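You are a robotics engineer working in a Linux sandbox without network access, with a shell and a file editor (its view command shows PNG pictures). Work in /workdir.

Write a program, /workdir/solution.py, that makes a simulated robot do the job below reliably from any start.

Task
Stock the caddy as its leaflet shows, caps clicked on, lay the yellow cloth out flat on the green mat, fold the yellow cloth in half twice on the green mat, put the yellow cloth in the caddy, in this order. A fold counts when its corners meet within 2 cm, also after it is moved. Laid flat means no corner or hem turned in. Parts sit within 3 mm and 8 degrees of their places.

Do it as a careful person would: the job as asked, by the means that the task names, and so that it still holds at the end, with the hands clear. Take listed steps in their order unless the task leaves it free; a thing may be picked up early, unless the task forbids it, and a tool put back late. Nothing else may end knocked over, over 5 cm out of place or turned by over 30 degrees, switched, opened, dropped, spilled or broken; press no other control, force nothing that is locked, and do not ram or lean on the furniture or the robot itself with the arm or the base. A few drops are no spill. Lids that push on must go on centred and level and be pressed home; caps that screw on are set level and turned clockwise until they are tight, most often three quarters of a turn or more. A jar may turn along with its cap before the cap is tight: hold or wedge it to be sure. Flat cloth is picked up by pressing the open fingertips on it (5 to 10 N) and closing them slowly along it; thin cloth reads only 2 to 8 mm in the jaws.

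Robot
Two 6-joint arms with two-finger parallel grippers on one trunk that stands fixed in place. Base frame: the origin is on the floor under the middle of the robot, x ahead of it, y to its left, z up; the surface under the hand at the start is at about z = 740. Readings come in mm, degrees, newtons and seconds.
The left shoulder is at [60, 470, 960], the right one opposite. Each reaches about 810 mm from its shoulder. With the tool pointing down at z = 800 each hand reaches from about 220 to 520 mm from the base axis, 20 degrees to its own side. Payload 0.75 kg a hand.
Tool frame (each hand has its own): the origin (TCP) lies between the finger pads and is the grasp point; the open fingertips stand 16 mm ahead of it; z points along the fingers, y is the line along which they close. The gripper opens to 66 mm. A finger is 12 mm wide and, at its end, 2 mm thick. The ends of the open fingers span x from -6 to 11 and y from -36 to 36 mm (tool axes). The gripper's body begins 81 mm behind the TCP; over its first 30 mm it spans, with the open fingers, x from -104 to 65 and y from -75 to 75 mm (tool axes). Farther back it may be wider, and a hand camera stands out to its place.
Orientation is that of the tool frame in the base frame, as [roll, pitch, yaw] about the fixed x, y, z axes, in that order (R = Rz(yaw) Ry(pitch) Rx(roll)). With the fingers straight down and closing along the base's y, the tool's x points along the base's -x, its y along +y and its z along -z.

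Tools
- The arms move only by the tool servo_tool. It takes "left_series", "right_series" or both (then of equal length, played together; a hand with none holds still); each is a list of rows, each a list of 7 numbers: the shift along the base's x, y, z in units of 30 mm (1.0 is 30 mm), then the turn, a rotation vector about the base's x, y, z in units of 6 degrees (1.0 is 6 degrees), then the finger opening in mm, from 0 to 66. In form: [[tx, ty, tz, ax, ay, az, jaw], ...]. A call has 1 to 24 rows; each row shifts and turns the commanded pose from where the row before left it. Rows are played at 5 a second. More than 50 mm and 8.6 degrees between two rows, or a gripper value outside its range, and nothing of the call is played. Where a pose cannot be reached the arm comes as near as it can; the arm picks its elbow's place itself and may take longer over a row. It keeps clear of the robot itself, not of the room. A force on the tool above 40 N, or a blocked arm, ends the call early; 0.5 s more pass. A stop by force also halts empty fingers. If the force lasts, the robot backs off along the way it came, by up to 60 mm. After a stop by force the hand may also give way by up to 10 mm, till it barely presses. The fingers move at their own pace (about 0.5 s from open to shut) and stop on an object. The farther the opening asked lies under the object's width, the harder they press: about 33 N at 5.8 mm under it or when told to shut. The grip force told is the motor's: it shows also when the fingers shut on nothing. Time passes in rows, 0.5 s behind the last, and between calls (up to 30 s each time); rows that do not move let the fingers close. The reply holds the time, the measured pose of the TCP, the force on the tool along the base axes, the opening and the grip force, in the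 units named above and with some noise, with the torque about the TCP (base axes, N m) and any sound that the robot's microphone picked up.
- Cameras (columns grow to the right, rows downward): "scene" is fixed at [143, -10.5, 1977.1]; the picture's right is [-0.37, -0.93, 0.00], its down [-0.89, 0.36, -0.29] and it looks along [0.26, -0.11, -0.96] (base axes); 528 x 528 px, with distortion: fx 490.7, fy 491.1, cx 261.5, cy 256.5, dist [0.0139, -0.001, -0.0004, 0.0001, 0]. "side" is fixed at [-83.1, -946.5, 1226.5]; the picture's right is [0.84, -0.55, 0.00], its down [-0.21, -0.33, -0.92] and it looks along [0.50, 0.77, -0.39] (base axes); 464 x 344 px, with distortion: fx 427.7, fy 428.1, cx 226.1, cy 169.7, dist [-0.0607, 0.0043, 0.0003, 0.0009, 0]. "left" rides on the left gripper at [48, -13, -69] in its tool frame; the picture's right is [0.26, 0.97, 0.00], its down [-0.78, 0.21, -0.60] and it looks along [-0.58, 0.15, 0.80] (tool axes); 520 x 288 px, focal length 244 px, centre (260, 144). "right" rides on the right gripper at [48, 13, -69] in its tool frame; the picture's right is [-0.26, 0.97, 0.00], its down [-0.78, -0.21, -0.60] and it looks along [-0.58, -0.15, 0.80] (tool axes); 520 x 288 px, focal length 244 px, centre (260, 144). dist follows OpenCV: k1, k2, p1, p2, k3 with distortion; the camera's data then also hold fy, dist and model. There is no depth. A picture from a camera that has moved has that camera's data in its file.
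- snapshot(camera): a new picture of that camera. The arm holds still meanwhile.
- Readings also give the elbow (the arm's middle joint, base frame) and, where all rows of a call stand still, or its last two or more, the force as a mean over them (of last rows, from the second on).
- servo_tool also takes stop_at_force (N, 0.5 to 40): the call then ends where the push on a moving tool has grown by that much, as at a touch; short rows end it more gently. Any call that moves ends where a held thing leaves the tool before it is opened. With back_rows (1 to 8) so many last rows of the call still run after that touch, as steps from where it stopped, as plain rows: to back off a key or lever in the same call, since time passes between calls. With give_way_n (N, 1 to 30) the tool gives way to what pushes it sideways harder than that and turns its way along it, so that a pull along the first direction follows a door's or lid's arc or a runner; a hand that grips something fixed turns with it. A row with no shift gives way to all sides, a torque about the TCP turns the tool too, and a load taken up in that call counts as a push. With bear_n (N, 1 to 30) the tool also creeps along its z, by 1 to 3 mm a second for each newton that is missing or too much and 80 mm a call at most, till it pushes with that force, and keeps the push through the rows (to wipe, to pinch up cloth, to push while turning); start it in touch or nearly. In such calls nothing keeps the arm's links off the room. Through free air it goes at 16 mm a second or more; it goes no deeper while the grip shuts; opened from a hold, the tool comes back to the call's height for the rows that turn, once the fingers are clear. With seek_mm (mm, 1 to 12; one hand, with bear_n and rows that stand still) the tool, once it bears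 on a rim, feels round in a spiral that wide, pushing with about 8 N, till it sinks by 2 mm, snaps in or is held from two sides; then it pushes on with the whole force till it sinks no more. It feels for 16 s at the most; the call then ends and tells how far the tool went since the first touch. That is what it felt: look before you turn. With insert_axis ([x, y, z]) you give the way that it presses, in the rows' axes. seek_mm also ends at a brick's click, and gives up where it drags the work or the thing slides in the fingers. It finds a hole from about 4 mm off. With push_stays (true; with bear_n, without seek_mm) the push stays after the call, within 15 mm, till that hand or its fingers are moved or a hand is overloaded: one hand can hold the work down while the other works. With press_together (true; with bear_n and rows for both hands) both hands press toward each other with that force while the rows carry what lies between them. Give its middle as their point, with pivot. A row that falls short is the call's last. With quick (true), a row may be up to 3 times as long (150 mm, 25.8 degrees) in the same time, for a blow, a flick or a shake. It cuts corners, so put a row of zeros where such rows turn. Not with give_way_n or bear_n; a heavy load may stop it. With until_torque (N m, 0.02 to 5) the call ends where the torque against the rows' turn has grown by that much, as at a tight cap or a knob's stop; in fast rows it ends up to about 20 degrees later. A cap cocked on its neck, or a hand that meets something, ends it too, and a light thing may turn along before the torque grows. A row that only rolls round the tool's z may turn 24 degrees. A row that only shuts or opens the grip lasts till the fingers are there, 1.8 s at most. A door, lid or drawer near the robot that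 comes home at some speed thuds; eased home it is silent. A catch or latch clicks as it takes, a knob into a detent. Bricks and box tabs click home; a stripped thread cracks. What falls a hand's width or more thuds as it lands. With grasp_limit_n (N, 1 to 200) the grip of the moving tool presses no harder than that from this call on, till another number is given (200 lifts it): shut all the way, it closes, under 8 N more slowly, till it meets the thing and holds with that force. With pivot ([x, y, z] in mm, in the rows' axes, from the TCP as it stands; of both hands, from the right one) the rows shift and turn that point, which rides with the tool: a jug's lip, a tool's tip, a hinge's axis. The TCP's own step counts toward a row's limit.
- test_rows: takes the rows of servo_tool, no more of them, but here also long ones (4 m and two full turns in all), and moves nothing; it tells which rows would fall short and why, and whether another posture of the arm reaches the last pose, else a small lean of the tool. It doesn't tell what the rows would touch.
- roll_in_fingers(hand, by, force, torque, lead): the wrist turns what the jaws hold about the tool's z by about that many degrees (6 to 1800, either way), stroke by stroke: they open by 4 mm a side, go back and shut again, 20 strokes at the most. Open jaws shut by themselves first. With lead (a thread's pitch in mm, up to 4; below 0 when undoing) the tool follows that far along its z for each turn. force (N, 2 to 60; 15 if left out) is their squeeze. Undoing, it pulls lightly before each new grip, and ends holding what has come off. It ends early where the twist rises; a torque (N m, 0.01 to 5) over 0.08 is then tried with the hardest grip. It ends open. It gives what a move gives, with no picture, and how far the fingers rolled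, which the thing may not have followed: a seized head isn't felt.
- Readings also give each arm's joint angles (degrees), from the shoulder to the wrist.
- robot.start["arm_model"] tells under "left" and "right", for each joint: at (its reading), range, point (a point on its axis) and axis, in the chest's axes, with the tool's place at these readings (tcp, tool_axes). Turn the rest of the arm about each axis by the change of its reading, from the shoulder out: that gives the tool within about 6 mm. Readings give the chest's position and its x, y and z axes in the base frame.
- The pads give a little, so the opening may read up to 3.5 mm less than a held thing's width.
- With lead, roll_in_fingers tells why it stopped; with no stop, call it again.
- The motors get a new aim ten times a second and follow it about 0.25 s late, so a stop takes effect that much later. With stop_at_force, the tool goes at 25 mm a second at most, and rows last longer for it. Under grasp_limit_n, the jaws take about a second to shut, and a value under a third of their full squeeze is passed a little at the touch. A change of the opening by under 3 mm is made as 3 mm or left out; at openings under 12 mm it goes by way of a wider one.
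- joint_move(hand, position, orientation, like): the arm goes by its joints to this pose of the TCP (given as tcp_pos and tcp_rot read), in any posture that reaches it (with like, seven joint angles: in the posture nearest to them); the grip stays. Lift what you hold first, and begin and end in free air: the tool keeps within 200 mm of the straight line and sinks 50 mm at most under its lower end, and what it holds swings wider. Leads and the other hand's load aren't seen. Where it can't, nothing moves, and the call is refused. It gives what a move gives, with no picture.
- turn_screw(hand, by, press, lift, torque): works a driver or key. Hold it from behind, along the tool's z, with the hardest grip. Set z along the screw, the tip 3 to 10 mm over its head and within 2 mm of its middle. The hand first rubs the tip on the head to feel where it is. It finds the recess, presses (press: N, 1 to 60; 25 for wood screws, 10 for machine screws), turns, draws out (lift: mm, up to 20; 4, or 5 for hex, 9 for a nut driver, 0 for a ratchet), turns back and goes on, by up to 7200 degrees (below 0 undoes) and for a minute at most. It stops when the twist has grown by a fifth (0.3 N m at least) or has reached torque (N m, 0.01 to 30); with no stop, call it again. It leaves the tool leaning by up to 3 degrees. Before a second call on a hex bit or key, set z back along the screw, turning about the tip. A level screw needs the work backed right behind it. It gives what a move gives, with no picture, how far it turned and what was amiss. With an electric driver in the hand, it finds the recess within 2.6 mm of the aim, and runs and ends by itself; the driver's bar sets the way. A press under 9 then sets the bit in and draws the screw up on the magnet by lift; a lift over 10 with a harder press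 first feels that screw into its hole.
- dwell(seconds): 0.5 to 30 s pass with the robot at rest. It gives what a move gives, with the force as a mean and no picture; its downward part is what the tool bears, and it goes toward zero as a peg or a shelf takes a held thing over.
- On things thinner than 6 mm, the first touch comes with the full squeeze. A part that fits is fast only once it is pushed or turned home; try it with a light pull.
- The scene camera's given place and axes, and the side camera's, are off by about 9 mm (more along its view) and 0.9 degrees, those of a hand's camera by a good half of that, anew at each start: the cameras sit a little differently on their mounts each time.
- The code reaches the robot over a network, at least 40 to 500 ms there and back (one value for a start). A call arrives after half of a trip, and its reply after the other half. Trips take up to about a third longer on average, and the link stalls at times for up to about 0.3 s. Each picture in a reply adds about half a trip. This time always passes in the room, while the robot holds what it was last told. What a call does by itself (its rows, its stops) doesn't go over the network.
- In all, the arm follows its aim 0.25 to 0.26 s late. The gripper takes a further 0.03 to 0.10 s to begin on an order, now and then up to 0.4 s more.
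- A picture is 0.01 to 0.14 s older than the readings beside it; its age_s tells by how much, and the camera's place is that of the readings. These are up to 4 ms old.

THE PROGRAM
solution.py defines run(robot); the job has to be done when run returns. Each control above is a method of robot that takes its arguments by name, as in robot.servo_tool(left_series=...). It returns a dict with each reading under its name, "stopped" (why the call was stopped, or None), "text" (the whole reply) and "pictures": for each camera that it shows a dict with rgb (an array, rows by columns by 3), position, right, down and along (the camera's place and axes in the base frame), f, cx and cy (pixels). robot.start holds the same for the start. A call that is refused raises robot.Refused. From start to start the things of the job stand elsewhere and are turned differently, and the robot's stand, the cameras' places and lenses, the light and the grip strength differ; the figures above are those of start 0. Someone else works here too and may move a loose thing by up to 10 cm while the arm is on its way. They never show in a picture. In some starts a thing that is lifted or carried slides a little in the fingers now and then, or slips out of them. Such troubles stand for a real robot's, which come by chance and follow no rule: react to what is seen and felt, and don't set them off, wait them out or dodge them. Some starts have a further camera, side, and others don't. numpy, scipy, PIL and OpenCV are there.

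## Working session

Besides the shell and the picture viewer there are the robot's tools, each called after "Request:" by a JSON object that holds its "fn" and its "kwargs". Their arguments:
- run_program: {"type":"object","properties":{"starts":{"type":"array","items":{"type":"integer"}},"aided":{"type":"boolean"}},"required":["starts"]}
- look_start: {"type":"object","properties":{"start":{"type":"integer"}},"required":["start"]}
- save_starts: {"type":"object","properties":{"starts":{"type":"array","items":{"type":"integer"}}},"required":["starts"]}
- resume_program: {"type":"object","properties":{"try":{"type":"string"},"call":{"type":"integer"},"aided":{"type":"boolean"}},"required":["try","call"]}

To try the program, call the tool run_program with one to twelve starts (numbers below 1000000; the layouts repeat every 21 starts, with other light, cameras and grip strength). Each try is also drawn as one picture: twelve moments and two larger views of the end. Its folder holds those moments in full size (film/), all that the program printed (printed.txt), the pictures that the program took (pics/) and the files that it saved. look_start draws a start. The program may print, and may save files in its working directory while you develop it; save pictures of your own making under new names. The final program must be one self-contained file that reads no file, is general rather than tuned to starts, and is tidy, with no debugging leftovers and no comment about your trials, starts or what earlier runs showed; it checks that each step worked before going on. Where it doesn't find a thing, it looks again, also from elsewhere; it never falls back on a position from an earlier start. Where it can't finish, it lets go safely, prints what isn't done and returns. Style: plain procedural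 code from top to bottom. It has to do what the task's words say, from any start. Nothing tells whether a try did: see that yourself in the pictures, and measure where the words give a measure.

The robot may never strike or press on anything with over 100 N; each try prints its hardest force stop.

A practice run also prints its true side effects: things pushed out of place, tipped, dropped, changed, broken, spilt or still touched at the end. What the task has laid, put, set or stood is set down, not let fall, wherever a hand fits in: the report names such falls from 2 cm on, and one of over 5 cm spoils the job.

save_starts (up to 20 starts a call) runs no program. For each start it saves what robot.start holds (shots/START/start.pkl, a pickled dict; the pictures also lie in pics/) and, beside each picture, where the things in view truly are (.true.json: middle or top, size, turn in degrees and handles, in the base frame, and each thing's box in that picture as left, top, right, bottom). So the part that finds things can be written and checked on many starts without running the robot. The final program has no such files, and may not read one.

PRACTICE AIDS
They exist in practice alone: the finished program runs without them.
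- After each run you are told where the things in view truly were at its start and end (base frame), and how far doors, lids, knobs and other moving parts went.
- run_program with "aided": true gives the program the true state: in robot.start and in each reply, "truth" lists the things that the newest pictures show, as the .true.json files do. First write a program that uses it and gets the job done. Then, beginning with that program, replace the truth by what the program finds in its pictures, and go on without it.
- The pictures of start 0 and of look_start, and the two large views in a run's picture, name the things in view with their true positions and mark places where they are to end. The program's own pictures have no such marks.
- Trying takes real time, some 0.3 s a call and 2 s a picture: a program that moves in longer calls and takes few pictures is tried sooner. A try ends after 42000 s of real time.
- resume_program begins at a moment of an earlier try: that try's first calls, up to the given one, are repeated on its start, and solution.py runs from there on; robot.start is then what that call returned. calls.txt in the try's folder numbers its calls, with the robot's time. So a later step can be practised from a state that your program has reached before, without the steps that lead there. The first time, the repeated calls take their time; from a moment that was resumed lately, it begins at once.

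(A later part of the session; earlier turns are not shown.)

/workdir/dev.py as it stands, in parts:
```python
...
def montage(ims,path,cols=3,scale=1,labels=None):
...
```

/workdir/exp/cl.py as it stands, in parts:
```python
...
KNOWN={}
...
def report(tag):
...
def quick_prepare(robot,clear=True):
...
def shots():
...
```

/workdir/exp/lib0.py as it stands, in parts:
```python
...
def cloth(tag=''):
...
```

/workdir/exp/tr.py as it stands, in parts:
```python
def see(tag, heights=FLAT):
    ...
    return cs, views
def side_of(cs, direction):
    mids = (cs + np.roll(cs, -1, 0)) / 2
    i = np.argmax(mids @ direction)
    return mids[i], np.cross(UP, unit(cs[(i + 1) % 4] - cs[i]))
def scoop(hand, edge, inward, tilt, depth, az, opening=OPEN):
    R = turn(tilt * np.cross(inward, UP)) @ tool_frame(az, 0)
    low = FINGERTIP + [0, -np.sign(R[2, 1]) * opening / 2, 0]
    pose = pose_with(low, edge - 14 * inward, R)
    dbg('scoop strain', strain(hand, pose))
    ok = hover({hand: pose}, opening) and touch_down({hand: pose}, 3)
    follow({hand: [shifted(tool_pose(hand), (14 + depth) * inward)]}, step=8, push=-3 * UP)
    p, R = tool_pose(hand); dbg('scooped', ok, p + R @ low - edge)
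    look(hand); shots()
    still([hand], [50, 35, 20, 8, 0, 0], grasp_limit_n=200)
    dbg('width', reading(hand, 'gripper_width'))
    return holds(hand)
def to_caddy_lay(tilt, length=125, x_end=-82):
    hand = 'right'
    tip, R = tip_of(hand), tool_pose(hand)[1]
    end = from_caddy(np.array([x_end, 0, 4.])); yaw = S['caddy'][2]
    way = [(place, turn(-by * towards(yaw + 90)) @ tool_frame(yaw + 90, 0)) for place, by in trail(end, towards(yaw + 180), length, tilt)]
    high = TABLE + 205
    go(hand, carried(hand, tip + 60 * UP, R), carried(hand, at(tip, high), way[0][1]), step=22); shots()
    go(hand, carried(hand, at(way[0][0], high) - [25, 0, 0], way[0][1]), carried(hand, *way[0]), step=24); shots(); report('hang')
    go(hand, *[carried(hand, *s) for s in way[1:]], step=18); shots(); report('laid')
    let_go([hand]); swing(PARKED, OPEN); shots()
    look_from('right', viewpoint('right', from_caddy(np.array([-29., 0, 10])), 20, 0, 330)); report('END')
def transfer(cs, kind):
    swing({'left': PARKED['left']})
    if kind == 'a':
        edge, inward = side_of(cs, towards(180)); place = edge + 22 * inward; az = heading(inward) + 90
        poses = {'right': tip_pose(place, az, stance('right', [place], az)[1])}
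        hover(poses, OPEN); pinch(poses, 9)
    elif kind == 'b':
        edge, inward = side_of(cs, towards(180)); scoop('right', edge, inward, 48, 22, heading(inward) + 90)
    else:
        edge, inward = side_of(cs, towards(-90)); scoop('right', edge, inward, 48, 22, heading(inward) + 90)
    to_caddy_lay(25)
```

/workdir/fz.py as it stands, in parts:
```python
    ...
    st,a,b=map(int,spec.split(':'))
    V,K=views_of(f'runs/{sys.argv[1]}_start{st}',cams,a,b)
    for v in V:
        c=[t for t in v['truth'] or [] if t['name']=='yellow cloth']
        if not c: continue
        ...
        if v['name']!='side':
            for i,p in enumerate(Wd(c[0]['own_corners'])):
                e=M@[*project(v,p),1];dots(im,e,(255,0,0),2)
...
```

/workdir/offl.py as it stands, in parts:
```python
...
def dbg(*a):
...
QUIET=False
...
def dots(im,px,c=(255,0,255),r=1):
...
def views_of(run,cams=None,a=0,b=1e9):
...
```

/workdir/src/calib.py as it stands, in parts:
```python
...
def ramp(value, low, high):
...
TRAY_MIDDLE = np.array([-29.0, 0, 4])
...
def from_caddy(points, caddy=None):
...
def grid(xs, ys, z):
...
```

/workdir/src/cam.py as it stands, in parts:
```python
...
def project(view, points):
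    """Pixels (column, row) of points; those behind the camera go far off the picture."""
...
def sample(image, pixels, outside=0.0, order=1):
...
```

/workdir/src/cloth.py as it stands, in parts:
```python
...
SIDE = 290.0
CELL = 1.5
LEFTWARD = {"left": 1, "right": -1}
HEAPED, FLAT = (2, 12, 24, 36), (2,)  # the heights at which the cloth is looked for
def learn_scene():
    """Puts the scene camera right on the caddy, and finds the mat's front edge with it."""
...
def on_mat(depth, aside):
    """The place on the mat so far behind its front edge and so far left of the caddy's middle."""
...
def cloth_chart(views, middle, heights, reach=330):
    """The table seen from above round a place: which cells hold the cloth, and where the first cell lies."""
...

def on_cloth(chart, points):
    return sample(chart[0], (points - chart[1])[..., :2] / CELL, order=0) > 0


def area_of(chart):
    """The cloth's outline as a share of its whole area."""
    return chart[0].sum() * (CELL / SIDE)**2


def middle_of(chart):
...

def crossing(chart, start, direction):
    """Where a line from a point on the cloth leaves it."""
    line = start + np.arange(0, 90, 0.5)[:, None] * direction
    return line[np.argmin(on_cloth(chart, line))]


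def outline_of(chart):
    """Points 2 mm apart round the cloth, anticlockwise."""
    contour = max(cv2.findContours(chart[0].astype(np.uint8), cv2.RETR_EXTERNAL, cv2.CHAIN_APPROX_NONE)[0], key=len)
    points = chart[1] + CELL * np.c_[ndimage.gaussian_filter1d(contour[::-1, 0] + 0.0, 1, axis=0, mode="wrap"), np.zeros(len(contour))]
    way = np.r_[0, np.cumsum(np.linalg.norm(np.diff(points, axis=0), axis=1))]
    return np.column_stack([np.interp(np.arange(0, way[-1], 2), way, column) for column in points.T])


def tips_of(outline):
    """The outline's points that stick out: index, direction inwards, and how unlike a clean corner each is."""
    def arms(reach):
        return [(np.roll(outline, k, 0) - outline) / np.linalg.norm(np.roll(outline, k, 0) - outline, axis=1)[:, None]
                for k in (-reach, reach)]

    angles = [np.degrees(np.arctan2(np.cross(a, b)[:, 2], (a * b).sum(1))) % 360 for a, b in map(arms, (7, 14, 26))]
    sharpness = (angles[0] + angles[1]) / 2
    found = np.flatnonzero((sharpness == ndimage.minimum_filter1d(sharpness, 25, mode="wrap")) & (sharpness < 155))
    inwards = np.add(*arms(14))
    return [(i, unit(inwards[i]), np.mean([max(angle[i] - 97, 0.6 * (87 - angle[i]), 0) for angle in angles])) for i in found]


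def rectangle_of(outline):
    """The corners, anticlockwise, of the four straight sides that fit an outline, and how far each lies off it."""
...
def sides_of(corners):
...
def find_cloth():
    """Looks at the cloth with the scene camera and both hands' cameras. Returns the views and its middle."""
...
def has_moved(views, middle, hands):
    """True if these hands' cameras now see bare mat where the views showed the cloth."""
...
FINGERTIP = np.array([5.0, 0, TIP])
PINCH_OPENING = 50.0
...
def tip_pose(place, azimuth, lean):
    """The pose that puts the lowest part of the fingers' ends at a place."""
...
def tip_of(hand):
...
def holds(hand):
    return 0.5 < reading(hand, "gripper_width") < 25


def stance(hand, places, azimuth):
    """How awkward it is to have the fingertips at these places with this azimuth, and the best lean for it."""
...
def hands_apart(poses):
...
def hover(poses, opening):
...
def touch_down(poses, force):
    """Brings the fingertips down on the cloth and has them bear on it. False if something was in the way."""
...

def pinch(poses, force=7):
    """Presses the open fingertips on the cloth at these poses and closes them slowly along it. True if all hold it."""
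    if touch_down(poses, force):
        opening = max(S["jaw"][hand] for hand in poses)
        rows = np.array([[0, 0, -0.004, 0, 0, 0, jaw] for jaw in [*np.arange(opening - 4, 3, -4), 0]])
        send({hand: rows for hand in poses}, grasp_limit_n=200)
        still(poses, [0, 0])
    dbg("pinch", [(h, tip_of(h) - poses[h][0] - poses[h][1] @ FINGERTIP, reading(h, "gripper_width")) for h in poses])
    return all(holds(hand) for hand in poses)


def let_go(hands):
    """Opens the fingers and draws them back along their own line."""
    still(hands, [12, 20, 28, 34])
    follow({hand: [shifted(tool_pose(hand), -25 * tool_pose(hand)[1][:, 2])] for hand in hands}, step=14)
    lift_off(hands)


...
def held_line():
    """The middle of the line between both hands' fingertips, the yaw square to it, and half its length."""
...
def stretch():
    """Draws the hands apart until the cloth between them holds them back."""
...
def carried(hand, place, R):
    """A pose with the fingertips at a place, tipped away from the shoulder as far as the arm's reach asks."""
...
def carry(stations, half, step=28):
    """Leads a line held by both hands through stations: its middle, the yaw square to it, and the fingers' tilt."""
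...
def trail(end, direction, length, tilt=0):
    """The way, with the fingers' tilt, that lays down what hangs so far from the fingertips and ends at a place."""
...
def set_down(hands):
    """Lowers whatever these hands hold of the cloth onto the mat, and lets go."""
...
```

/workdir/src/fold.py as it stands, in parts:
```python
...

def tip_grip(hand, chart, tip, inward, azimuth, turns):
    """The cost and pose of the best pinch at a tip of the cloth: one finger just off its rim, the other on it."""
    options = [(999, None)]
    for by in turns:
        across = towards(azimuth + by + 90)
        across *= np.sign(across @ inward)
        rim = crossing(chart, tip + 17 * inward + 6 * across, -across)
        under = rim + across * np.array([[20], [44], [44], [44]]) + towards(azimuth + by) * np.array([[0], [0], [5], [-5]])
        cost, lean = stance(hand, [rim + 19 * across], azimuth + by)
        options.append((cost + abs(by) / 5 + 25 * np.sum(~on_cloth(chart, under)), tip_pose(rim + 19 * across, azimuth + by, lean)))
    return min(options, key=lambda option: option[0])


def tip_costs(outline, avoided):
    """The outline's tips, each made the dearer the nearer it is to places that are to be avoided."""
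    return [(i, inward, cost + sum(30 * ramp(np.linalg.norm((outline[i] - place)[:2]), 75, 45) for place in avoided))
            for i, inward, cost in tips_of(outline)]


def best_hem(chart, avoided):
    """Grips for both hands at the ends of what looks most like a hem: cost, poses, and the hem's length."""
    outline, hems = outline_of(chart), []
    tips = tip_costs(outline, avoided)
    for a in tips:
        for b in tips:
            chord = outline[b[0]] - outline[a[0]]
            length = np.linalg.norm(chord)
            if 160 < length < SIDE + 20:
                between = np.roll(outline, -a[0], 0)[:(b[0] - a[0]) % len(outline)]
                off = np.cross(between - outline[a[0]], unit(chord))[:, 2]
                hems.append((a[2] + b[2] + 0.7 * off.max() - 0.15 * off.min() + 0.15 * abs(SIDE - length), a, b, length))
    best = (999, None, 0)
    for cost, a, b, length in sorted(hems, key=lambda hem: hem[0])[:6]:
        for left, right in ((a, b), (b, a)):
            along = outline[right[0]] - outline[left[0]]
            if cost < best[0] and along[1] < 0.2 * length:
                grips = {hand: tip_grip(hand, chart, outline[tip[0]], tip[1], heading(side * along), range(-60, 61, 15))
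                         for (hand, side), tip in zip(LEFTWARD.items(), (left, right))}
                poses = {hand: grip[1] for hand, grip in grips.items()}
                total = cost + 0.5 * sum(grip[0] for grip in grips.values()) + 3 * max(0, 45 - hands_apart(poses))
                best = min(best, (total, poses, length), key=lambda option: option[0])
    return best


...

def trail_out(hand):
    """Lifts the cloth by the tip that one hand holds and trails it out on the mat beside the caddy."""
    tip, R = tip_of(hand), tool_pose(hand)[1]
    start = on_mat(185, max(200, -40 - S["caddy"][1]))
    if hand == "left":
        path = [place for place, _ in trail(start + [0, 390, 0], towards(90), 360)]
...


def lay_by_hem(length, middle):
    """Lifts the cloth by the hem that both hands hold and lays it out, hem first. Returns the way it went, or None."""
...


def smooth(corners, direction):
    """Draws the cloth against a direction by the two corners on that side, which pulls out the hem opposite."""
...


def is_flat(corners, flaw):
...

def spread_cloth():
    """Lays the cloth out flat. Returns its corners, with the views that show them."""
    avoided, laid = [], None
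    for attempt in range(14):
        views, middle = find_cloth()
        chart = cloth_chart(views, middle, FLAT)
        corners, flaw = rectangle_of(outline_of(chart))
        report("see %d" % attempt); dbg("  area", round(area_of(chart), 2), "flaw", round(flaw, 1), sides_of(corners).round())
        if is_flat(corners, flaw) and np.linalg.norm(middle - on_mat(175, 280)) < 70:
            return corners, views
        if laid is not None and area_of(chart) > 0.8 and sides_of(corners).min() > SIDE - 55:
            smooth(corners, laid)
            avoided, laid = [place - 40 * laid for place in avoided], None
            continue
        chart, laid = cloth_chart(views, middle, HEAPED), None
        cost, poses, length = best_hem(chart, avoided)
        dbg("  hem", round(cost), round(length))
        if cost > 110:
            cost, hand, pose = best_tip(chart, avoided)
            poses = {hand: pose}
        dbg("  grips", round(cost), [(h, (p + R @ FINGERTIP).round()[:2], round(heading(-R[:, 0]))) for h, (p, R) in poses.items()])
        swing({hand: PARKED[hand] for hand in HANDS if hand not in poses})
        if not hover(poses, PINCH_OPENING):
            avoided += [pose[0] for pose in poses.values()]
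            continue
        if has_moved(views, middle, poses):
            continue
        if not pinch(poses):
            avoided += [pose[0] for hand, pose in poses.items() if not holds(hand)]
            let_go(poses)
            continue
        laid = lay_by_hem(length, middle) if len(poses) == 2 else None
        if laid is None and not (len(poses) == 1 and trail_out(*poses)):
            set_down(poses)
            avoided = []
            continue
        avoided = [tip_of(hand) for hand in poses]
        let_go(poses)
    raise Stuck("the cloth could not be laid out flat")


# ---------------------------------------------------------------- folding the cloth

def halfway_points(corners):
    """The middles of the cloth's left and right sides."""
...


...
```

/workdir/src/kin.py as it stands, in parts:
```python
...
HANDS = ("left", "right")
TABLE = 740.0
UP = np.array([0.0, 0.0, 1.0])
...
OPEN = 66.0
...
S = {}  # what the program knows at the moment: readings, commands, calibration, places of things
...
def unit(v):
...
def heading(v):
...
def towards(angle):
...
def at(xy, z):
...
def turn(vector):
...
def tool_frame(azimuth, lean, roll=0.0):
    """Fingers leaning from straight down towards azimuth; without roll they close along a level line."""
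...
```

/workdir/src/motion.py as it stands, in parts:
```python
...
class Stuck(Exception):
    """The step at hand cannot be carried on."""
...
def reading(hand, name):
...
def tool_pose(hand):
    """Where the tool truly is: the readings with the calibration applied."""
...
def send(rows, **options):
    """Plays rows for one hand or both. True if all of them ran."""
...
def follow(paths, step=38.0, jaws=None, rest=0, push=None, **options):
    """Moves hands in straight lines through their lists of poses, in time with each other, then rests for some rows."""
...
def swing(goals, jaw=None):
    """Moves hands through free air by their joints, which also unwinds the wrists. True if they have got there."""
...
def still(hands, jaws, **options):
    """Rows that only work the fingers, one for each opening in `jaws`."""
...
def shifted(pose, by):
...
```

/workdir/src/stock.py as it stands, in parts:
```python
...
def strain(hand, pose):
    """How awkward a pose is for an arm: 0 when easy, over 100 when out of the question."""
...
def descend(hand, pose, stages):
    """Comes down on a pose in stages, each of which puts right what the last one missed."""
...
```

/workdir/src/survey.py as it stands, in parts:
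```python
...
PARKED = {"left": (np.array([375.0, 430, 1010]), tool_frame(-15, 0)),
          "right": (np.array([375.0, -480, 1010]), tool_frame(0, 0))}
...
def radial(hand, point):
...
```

View /workdir/v/a.jpg

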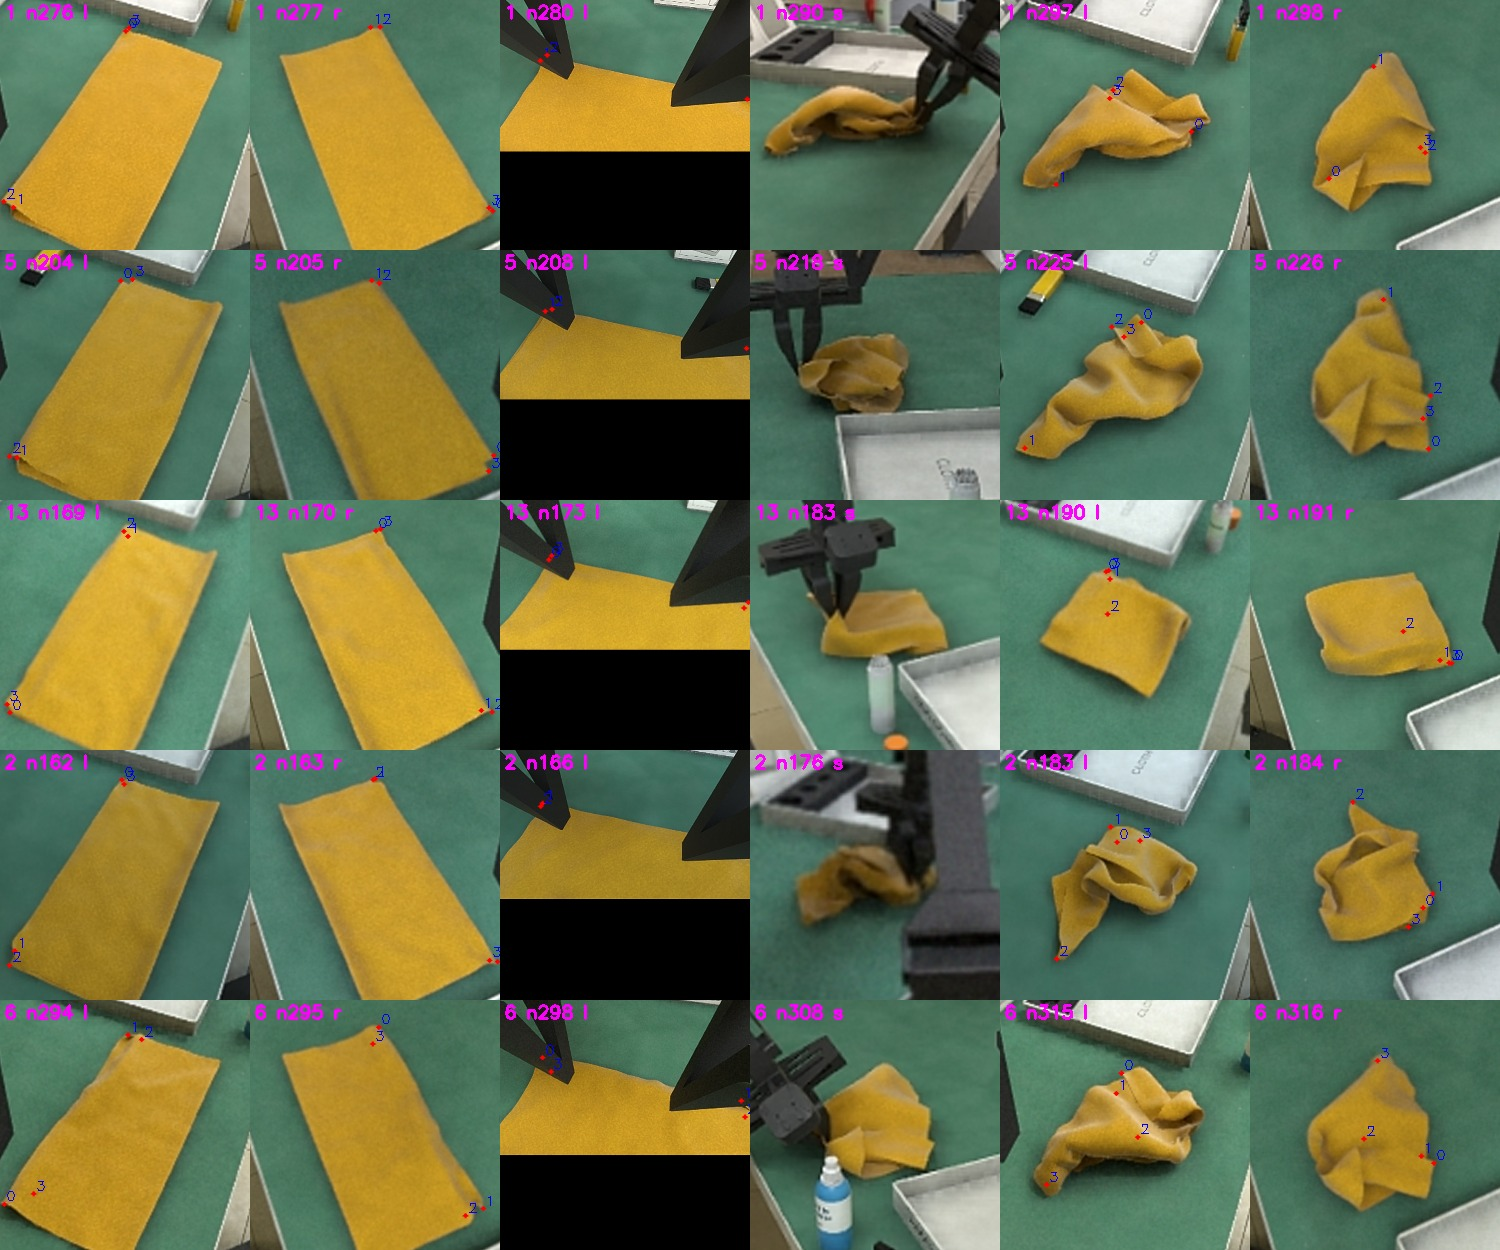

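```bash
cd /workdir && cp src/fold.py exp/fold_021.py && cp src/cloth.py exp/cloth_021.py && python3 - <<'EOF'
import re
c=open('src/cloth.py').read()
a=c.index('def on_cloth(');b=c.index('def area_of(')
c=c[:a]+'''def depth_map(chart):
    """A function that tells how far points lie inside the cloth's outline."""
    depth = CELL * (ndimage.distance_transform_edt(chart[0]) - ndimage.distance_transform_edt(~chart[0]))
    return lambda points: sample(depth, (points - chart[1])[..., :2] / CELL, -99.0)


'''+c[b:]
a=c.index('def crossing(');b=c.index('def outline_of(')
c=c[:a]+c[b:]
c=c.replace('''    return 0.5 < reading(hand, "gripper_width") < 25''','''    return S["shut"] + 0.6 < reading(hand, "gripper_width") < 25''')
a=c.index('def pinch(');b=c.index('def let_go(')
c=c[:a]+'''def close_on_cloth(hands):
    """Closes the fingers slowly and gently. True if all these hands then hold something."""
    jaws = np.arange(S["shut"], max(S["jaw"][hand] for hand in hands) - 3, 4)[::-1]
    send({hand: np.array([[0, 0, -0.004, 0, 0, 0, jaw] for jaw in jaws]) for hand in hands}, grasp_limit_n=S["limit"])
    still(hands, [S["shut"]] * 2)
    dbg("pinch", [(h, tip_of(h), reading(h, "gripper_width")) for h in hands], [reading(h, "grasp_force") for h in hands])
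    return all(holds(hand) for hand in hands)


def pinch(poses, force=7):
    """Presses the open fingertips on the cloth at these poses and closes them along it. True if all hold it."""
    return touch_down(poses, force) and close_on_cloth(poses)


'''+c[b:]
open('src/cloth.py','w').write(c)

f=open('src/fold.py').read()
a=f.index('def tip_grip(');b=f.index('def tip_costs(')
f=f[:a]+'''TOP_OPENING = 46.0


def top_grip(hand, depth, tip, azimuth, turns):
    """The cost and pose of the best pinch near a tip with both fingers well on the cloth, which takes its top layer."""
    places, options = tip + grid(*[np.arange(-90, 91, 3)] * 2, 0), []
    for by in turns:
        ends = [side * TOP_OPENING / 2 * towards(azimuth + by + 90) for side in (-1, 1)]
        costs = np.linalg.norm(places - tip, axis=1) + sum(2 * np.maximum(0, S["margin"] - depth(places + end)) for end in ends)
        cost, lean = stance(hand, [places[costs.argmin()]], azimuth + by)
        options.append((cost + abs(by) / 5 + (costs.min() - 45) / 2, tip_pose(places[costs.argmin()], azimuth + by, lean)))
    return min(options, key=lambda option: option[0])


def hem_grip(hand, corner, along, outward):
    """The cost and pose of a pinch across a hem near its corner, with one finger just off the cloth."""
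    place = corner + 22 * along - 19 * outward
    cost, lean = stance(hand, [place], heading(along))
    return cost, tip_pose(place, heading(along), lean)


'''+f[b:]
a=f.index('def best_hem(');b=f.index('def trail_out(')
f=f[:a]+'''def best_pair(chart, avoided):
    """Grips for both hands at two tips, if possible the ends of a hem: cost, poses, opening, and if the hem is sure."""
    outline, depth, pairs = outline_of(chart), depth_map(chart), []
    tips = tip_costs(outline, avoided)
    for a, cost_a in tips:
        for b, cost_b in tips:
            length = np.linalg.norm(outline[b] - outline[a])
            if length > 190:
                off = np.cross(np.roll(outline, -a, 0)[:(b - a) % len(outline)] - outline[a], outline[b] - outline[a])[:, 2] / length
                unlike_hem = 0.7 * off.max() - 0.15 * off.min() + 0.15 * abs(SIDE - length) + max(0, length - SIDE - 20)
                pairs.append((cost_a + cost_b + min(unlike_hem, 60 + 0.15 * abs(400 - length)), a, b, length))
    best = (300, None, None, False)
    for cost, a, b, length in sorted(pairs)[:6]:
        outward = np.cross(unit(outline[b] - outline[a]), UP)
        sure = area_of(chart) > 0.8 and cost < 25 and abs(length - SIDE) < 14
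        for left, right in ((outline[a], outline[b]), (outline[b], outline[a])):
            along = unit(right - left)
            if cost < best[0] and along[1] < 0.2:
                grips = {hand: hem_grip(hand, tip, side * along, outward) if sure else
                         top_grip(hand, depth, tip, heading(side * along), range(-60, 61, 15))
                         for (hand, side), tip in zip(LEFTWARD.items(), (left, right))}
                poses = {hand: grip[1] for hand, grip in grips.items()}
                total = cost + 0.5 * sum(grip[0] for grip in grips.values()) + 5 * max(0, 55 - hands_apart(poses))
                if total < best[0] and max(grip[0] for grip in grips.values()) < 150:
                    best = total, poses, PINCH_OPENING if sure else TOP_OPENING, sure
    return best


def best_tip(chart, avoided):
    """The cost, hand and pose for the tip of the cloth that is best taken by one hand."""
    outline, depth, options = outline_of(chart), depth_map(chart), []
    for i, cost in tip_costs(outline, avoided):
        for hand in HANDS:
            effort, pose = top_grip(hand, depth, outline[i], radial(hand, outline[i]), range(-80, 81, 20))
            options.append((cost + 0.7 * effort + 60 * (hand == "right"), hand, pose))
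    return min(options, key=lambda option: option[0])


'''+f[b:]
f=f.replace('''    return [(i, inward, cost + sum(30 * ramp(np.linalg.norm((outline[i] - place)[:2]), 75, 45) for place in avoided))
            for i, inward, cost in tips_of(outline)]''','''    return [(i, cost + sum(30 * ramp(np.linalg.norm((outline[i] - place)[:2]), 95, 65) for place in avoided))
            for i, cost in tips_of(outline)]''')
a=f.index('def lay_by_hem(');b=f.index('def smooth(')
f=f[:a]+'''def lay_out(middle, taut):
    """Lifts the cloth with both hands and lays it out, the held edge first. Returns the way it went, or None."""
    line, yaw, half = held_line()
    away = (line - middle) @ towards(yaw) > 0
    above = on_mat(175, 290)
    if not carry([(line + 60 * UP, yaw, 0)] + [(line + share * (above - line) + (100 + 230 * share**0.6) * UP, yaw * (1 - share), 0)
                                               for share in np.linspace(0.2, 1, 5)], half):
        return None
    if not taut:
        stretch()
        half = held_line()[2]
    direction = towards(0 if away and half < SIDE / 2 else 180)
    end = on_mat(335 if direction[0] > 0 else 50, max(285, 150 + half))
    done = carry([(place, 0, tilt) for place, tilt in trail(end, direction, 250)], half, 26)
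    return direction if done and all(holds(hand) for hand in HANDS) else None


'''+f[b:]
a=f.index('def spread_cloth(');b=f.index('# ---------------------------------------------------------------- folding')
f=f[:a]+'''def spread_cloth():
    """Lays the cloth out flat. Returns its corners, with the views that show them."""
    avoided, laid = [], None
    for attempt in range(S["rounds"]):
        views, middle = find_cloth()
        chart = cloth_chart(views, middle, FLAT)
        corners, flaw = rectangle_of(outline_of(chart))
        report("see %d" % attempt); dbg("  area", round(area_of(chart), 2), "flaw", round(flaw, 1), sides_of(corners).round())
        if is_flat(corners, flaw) and np.linalg.norm(middle - on_mat(185, 285)) < 70:
            return corners, views
        if laid is not None and area_of(chart) > 0.75 and sides_of(corners).min() > SIDE - 65:
            smooth(corners, laid)
            avoided, laid = [place - 40 * laid for place in avoided], None
            continue
        laid = None
        if area_of(chart) < 0.8:
            chart = cloth_chart(views, middle, HEAPED)
        cost, poses, opening, taut = best_pair(chart, avoided) if attempt else (0, None, 0, False)
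        dbg("  hem", round(cost), taut)
        if poses is None:
            cost, hand, pose = best_tip(chart, avoided)
            poses, opening = {hand: pose}, TOP_OPENING
        dbg("  grips", round(cost), [(h, (p + R @ FINGERTIP).round()[:2], round(heading(-R[:, 0]))) for h, (p, R) in poses.items()])
        swing({hand: PARKED[hand] for hand in HANDS if hand not in poses})
        if not hover(poses, opening):
            avoided += [pose[0] for pose in poses.values()]
            continue
        if has_moved(views, middle, poses):
            continue
        if not (descend(hand, shifted(pose, 10 * UP), (30, 0)) and close_on_cloth(poses) if attempt == 0 and S["plain"] else pinch(poses)):
            avoided += [pose[0] for hand, pose in poses.items() if not holds(hand)]
            let_go(poses)
            continue
        laid = lay_out(middle, taut) if len(poses) == 2 else None
        if laid is None and not (len(poses) == 1 and trail_out(*poses)):
            dbg("fold: dropped", [reading(h, "gripper_width") for h in HANDS])
            set_down(poses)
            avoided = []
            continue
        avoided = [tip_of(hand) for hand in poses]
        let_go(poses)
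    raise Stuck("the cloth could not be laid out flat")


'''+f[b:]
a=f.index('def halfway_points(')
f=f[:a]+'''def side_of(corners, azimuth):
    """The middle of the side that faces an azimuth, and the direction from there into the cloth."""
    middles = (corners + np.roll(corners, -1, 0)) / 2
    i = np.argmax(middles @ towards(azimuth))
    return middles[i], unit(middles[i - 2] - middles[i])


def fold_first(corners, views, tilt):
    """Pinches the middles of both side hems, so that the halves hang together, and lays them down."""
    poses = {}
    for hand, side in LEFTWARD.items():
        edge, inward = side_of(corners, 90 * side)
        poses[hand] = tip_pose(edge + 14 * inward, heading(inward), stance(hand, [edge + 14 * inward], heading(inward))[1])
    if not hover(poses, PINCH_OPENING) or has_moved(views, corners.mean(0), HANDS) or not pinch(poses):
        return False
    line, yaw, half = held_line()
    way = [(place, 0, by) for place, by in trail(on_mat(75, max(268, 20 - S["caddy"][1])), towards(180), 125, tilt)]
    return (carry([(line + 80 * UP, yaw, 0), (line + 165 * UP, yaw, 0), way[0]], half + 1, 24) and carry(way[1:], half + 1, 20)
            and all(holds(hand) for hand in HANDS))


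def fold_second(corners, views, leftward):
    """Pinches the middles of the strip's long sides, the open one across both its hems, and lays the halves down."""
    (near, across), (far, _) = side_of(corners, 180), side_of(corners, 0)
    places = {"left": far - 19 * across, "right": near + 13 * across}
    poses = {"left": tip_pose(places["left"], heading(across) - 90, max(10, stance("left", [places["left"]], heading(across) - 90)[1])),
             "right": tip_pose(places["right"], heading(across), 40)}
    dbg("  gap", hands_apart(poses), [strain(h, p) for h, p in poses.items()])
    if not hover(poses, PINCH_OPENING) or has_moved(views, corners.mean(0), HANDS) or not pinch(poses):
        return False
    line = held_line()[0]
    held = {hand: (tip_of(hand) - line, tool_pose(hand)[1]) for hand in HANDS}
    end = at([line[0], max(S["caddy"][1] + 195, 15) + 65 * leftward], TABLE)
    way = [place for place, _ in trail(end, towards(90 * leftward), 125)]
    for stations, step in (([line + 80 * UP, line + 165 * UP, way[0]], 24), (way[1:], 20)):
        if not follow({hand: [carried(hand, place + offset * [1, 1, 0], R) for place in stations] for hand, (offset, R) in held.items()}, step=step):
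            return False
        shots()
    return all(holds(hand) for hand in HANDS)
'''
open('src/fold.py','w').write(f)
c=open('src/cloth.py').read()
c=c.replace('''    inwards = np.add(*arms(14))
    return [(i, unit(inwards[i]), np.mean(''','''    return [(i, np.mean(''').replace("index, direction inwards, and how","index, and how")
open('src/cloth.py','w').write(c)

t=open('exp/tr.py').read()
a=t.index('def side_of(');b=t.index('def scoop(');t=t[:a]+t[b:]
t=t.replace('''    still([hand], [50, 35, 20, 8, 0, 0], grasp_limit_n=200)
    dbg('width', reading(hand, 'gripper_width'))
    return holds(hand)''','''    return close_on_cloth([hand])''')
t=t.replace("def to_caddy_lay(tilt, length=125, x_end=-82):","def to_caddy_lay(tilt, way_az=180, length=125):")
t=t.replace("""    end = from_caddy(np.array([x_end, 0, 4.])); yaw = S['caddy'][2]
    way = [(place, turn(-by * towards(yaw + 90)) @ tool_frame(yaw + 90, 0)) for place, by in trail(end, towards(yaw + 180), length, tilt)]""",
"""    end = from_caddy(TRAY_MIDDLE + 58 * towards(way_az)); yaw = S['caddy'][2]; d = towards(yaw + way_az)
    way = [(place, turn(by * np.cross(UP, d)) @ tool_frame(yaw + (90 if way_az == 180 else 0), 0 if way_az == 180 else 6)) for place, by in trail(end, d, length, tilt)]""")
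t=t.replace("at(way[0][0], high) - [25, 0, 0]","at(way[0][0], high) + 25 * d")
a=t.index('def transfer(')
t=t[:a]+'''def transfer(cs, kind):
    swing({'left': PARKED['left']})
    if kind == 'a':
        edge, inward = side_of(cs, 180); place = edge + 22 * inward; az = heading(inward) + 90
        poses = {'right': tip_pose(place, az, stance('right', [place], az)[1])}
        hover(poses, OPEN); pinch(poses, 7)
    elif kind == 'b':
        edge, inward = side_of(cs, 180); scoop('right', edge, inward, 48, 22, heading(inward) + 90)
    else:
        edge, inward = side_of(cs, -90); scoop('right', edge, inward, 48, 22, heading(inward) - 90)
    to_caddy_lay(25, -90 if kind == 'c' else 180)
'''
open('exp/tr.py','w').write(t)
EOF
cat > exp/c9.py <<'EOF'
def run(robot):
    quick_prepare(robot); learn_scene(); n = KNOWN['start']
    k = [1,2,3,5,6,7,9,10,11,13,14,19,0,15,17].index(n)
    S.update(shut=(1.0, 0.0)[k % 2], limit=(12, 200)[k % 2], plain=k // 2 % 2, margin=14, rounds=9)
    kind = 'abc'[k % 3]; leftward = -1 if kind == 'c' or k >= 9 else 1
    print(S['shut'], S['plain'], kind, leftward)
    try:
        try:
            cs, views = spread_cloth()
        except Stuck as e:
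            print(e); cs, views = see('gave up')
            if sides_of(cs).min() < 265: return
        print('flat')
        dbg('fold1', fold_first(cs, views, 20)); shots(); let_go(HANDS)
        cs, views = see('FOLD1', (6,))
        dbg('fold2', leftward, fold_second(cs, views, leftward)); let_go(HANDS)
        cs, views = see('FOLD2', (10,))
        dbg('transfer', kind); transfer(cs, kind)
    except Stuck as e:
        print(e)
EOF
./b.sh exp/tab.py exp/cl.py exp/tr.py exp/c9.py; cat t21.py
```

```text
undefined _STATE in restore
from offl import *
import time
def draw(ch,extra=()):
    im=cv2.resize(np.uint8(np.dstack([ch[0]*200,ch[0]*160,ch[0]*0])+40),None,fx=1,fy=1)
    f=lambda p:(np.asarray(p)-ch[1])[...,:2]/CELL
    o=outline_of(ch)
    for p,c in extra: dots(im,f(p),c,2)
    im=np.ascontiguousarray(im.transpose(1,0,2)[::-1,::-1]);n=len(im)-1
    for i,inw,c in tips_of(o):
        u=n-f(o[i])[::-1];cv2.putText(im,'%d'%c,(int(u[0]),int(u[1])),0,.45,(0,255,255),1)
    return im
def fingers(poses): return [(np.array([p+R@[5,y,16] for y in(-25,25)]),(255,0,0) if h=='left' else (0,100,255)) for h,(p,R) in poses.items()]
if __name__=='__main__':
  ims=[]
  for run,a,b in (('019_start1',21,25),('019_start1',52,57),('018_start1',47,52),('018_start1',103,108),('014_start6',0,0),('014_start15',0,0)):
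    V,K=views_of('runs/'+run,['left','right','scene'],a,b or 1e9)
    if not b:
        sc=[v for v in V if v['name']=='scene'];sets=[[sc[0]],[sc[-1]]]
    else: sets=[V]
    for vs in sets:
        p=[p for p in pics('runs/'+run,['scene']) if p['n']==[v for v in vs if v['name']=='scene'][0]['n']][0];S['model']['scene']=np.zeros(6);S['robot'].pic=p;QUIET=True;learn_scene();vs=[v for v in vs if v['name']!='scene']+[view_of(p)]
        t=time.time();m=middle_of(cloth_chart(vs,on_mat(250,270),(10,),520));ch=cloth_chart(vs,m,FLAT,250);c,fl=rectangle_of(outline_of(ch));t1=time.time();ch=cloth_chart(vs,m,HEAPED,250);t2=time.time()
        cost,poses,l=best_hem(ch,[]);t3=time.time();c1,h,pose=best_tip(ch,[]);t4=time.time();[overlook(h,m) for h in HANDS]
        print(run,S['front'].round(),round(area_of(ch),2),round(fl),sides_of(c).round(),round(cost),round(l),round(c1),h,np.diff([t,t1,t2,t3,t4,time.time()]))
        ims.append(draw(ch,[(c,(255,255,255))]+(fingers(poses) if poses else [])+[(p,(255,0,255)) for p,_ in fingers({h:pose})]))
  montage(ims,'v/a.jpg',cols=4)
```

```bash
cd /workdir && cat > pol.py <<'EOF'
# pol.py RUN START[:from:to]... : run the grip choice offline on logged looks -> v/a.jpg
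from offl import *
import sys,time
def looks(run,a=0,b=1e9):
    V,K=views_of(run,['left','right','scene'],a,b)
    return [V[i-2:i+1] for i in range(2,len(V)) if [v['name'] for v in V[i-2:i+1]]==['scene','left','right'] and V[i]['n']-V[i-2]['n']<6],K
def draw(vs,ch,K,poses,half=240):
    v=vs[1];m=middle_of(ch);s=np.arange(-half,half,1.6);X,Y=np.meshgrid(m[0]-s,m[1]-s,indexing='ij')
    im=cv2.remap(v['rgb'],project(v,np.dstack([X,Y,np.full_like(X,746)])).astype(np.float32),None,cv2.INTER_CUBIC)
    f=lambda p:np.stack([m[1]-p[...,1]+half,m[0]-p[...,0]+half],-1)/1.6
    o=outline_of(ch);dots(im,f(o[::2]),(255,255,255),.5)
    for i,c in tips_of(o): u=f(o[i]);cv2.putText(im,'%d'%c,(int(u[0]),int(u[1])),0,.4,(0,255,255),1)
    c=[t for t in v['truth'] or [] if t['name']=='yellow cloth']
    if c: dots(im,f(from_caddy(np.array(c[0]['own_corners'])-at(K['c0'],TABLE))),(0,0,0),2.5)
    for h,(p,R) in (poses or {}).items(): dots(im,f(np.array([p+R@[5,y,16] for y in(-23,23)])),(255,0,0) if h=='left' else (0,80,255),3)
    return im
if __name__=='__main__':
    ims=[];lab=[];QUIET=True
    for spec in sys.argv[2:]:
        st,*ab=map(int,spec.split(':'));sets,K=looks(f'runs/{sys.argv[1]}_start{st}',*ab);S['margin']=14
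        for vs in sets:
            m=middle_of(cloth_chart(vs[:1],on_mat(250,270),(10,),520));ch=cloth_chart(vs,m,FLAT)
            if area_of(ch)<0.8: ch=cloth_chart(vs,m,HEAPED)
            t=time.time();cost,poses,op,sure=best_pair(ch,[])
            if poses is None: cost,h,p=best_tip(ch,[]);poses={h:p}
            ims.append(draw(vs,ch,K,poses));lab.append(f"{st}/{vs[1]['n']} c{cost:.0f} {'S' if sure else ''} {time.time()-t:.1f}s")
    montage(ims,'v/a.jpg',cols=5,labels=lab)
EOF
python3 pol.py 021 11:35:175 9:40:130 6:35:62 13:35:120
```

```text
(no output)
```

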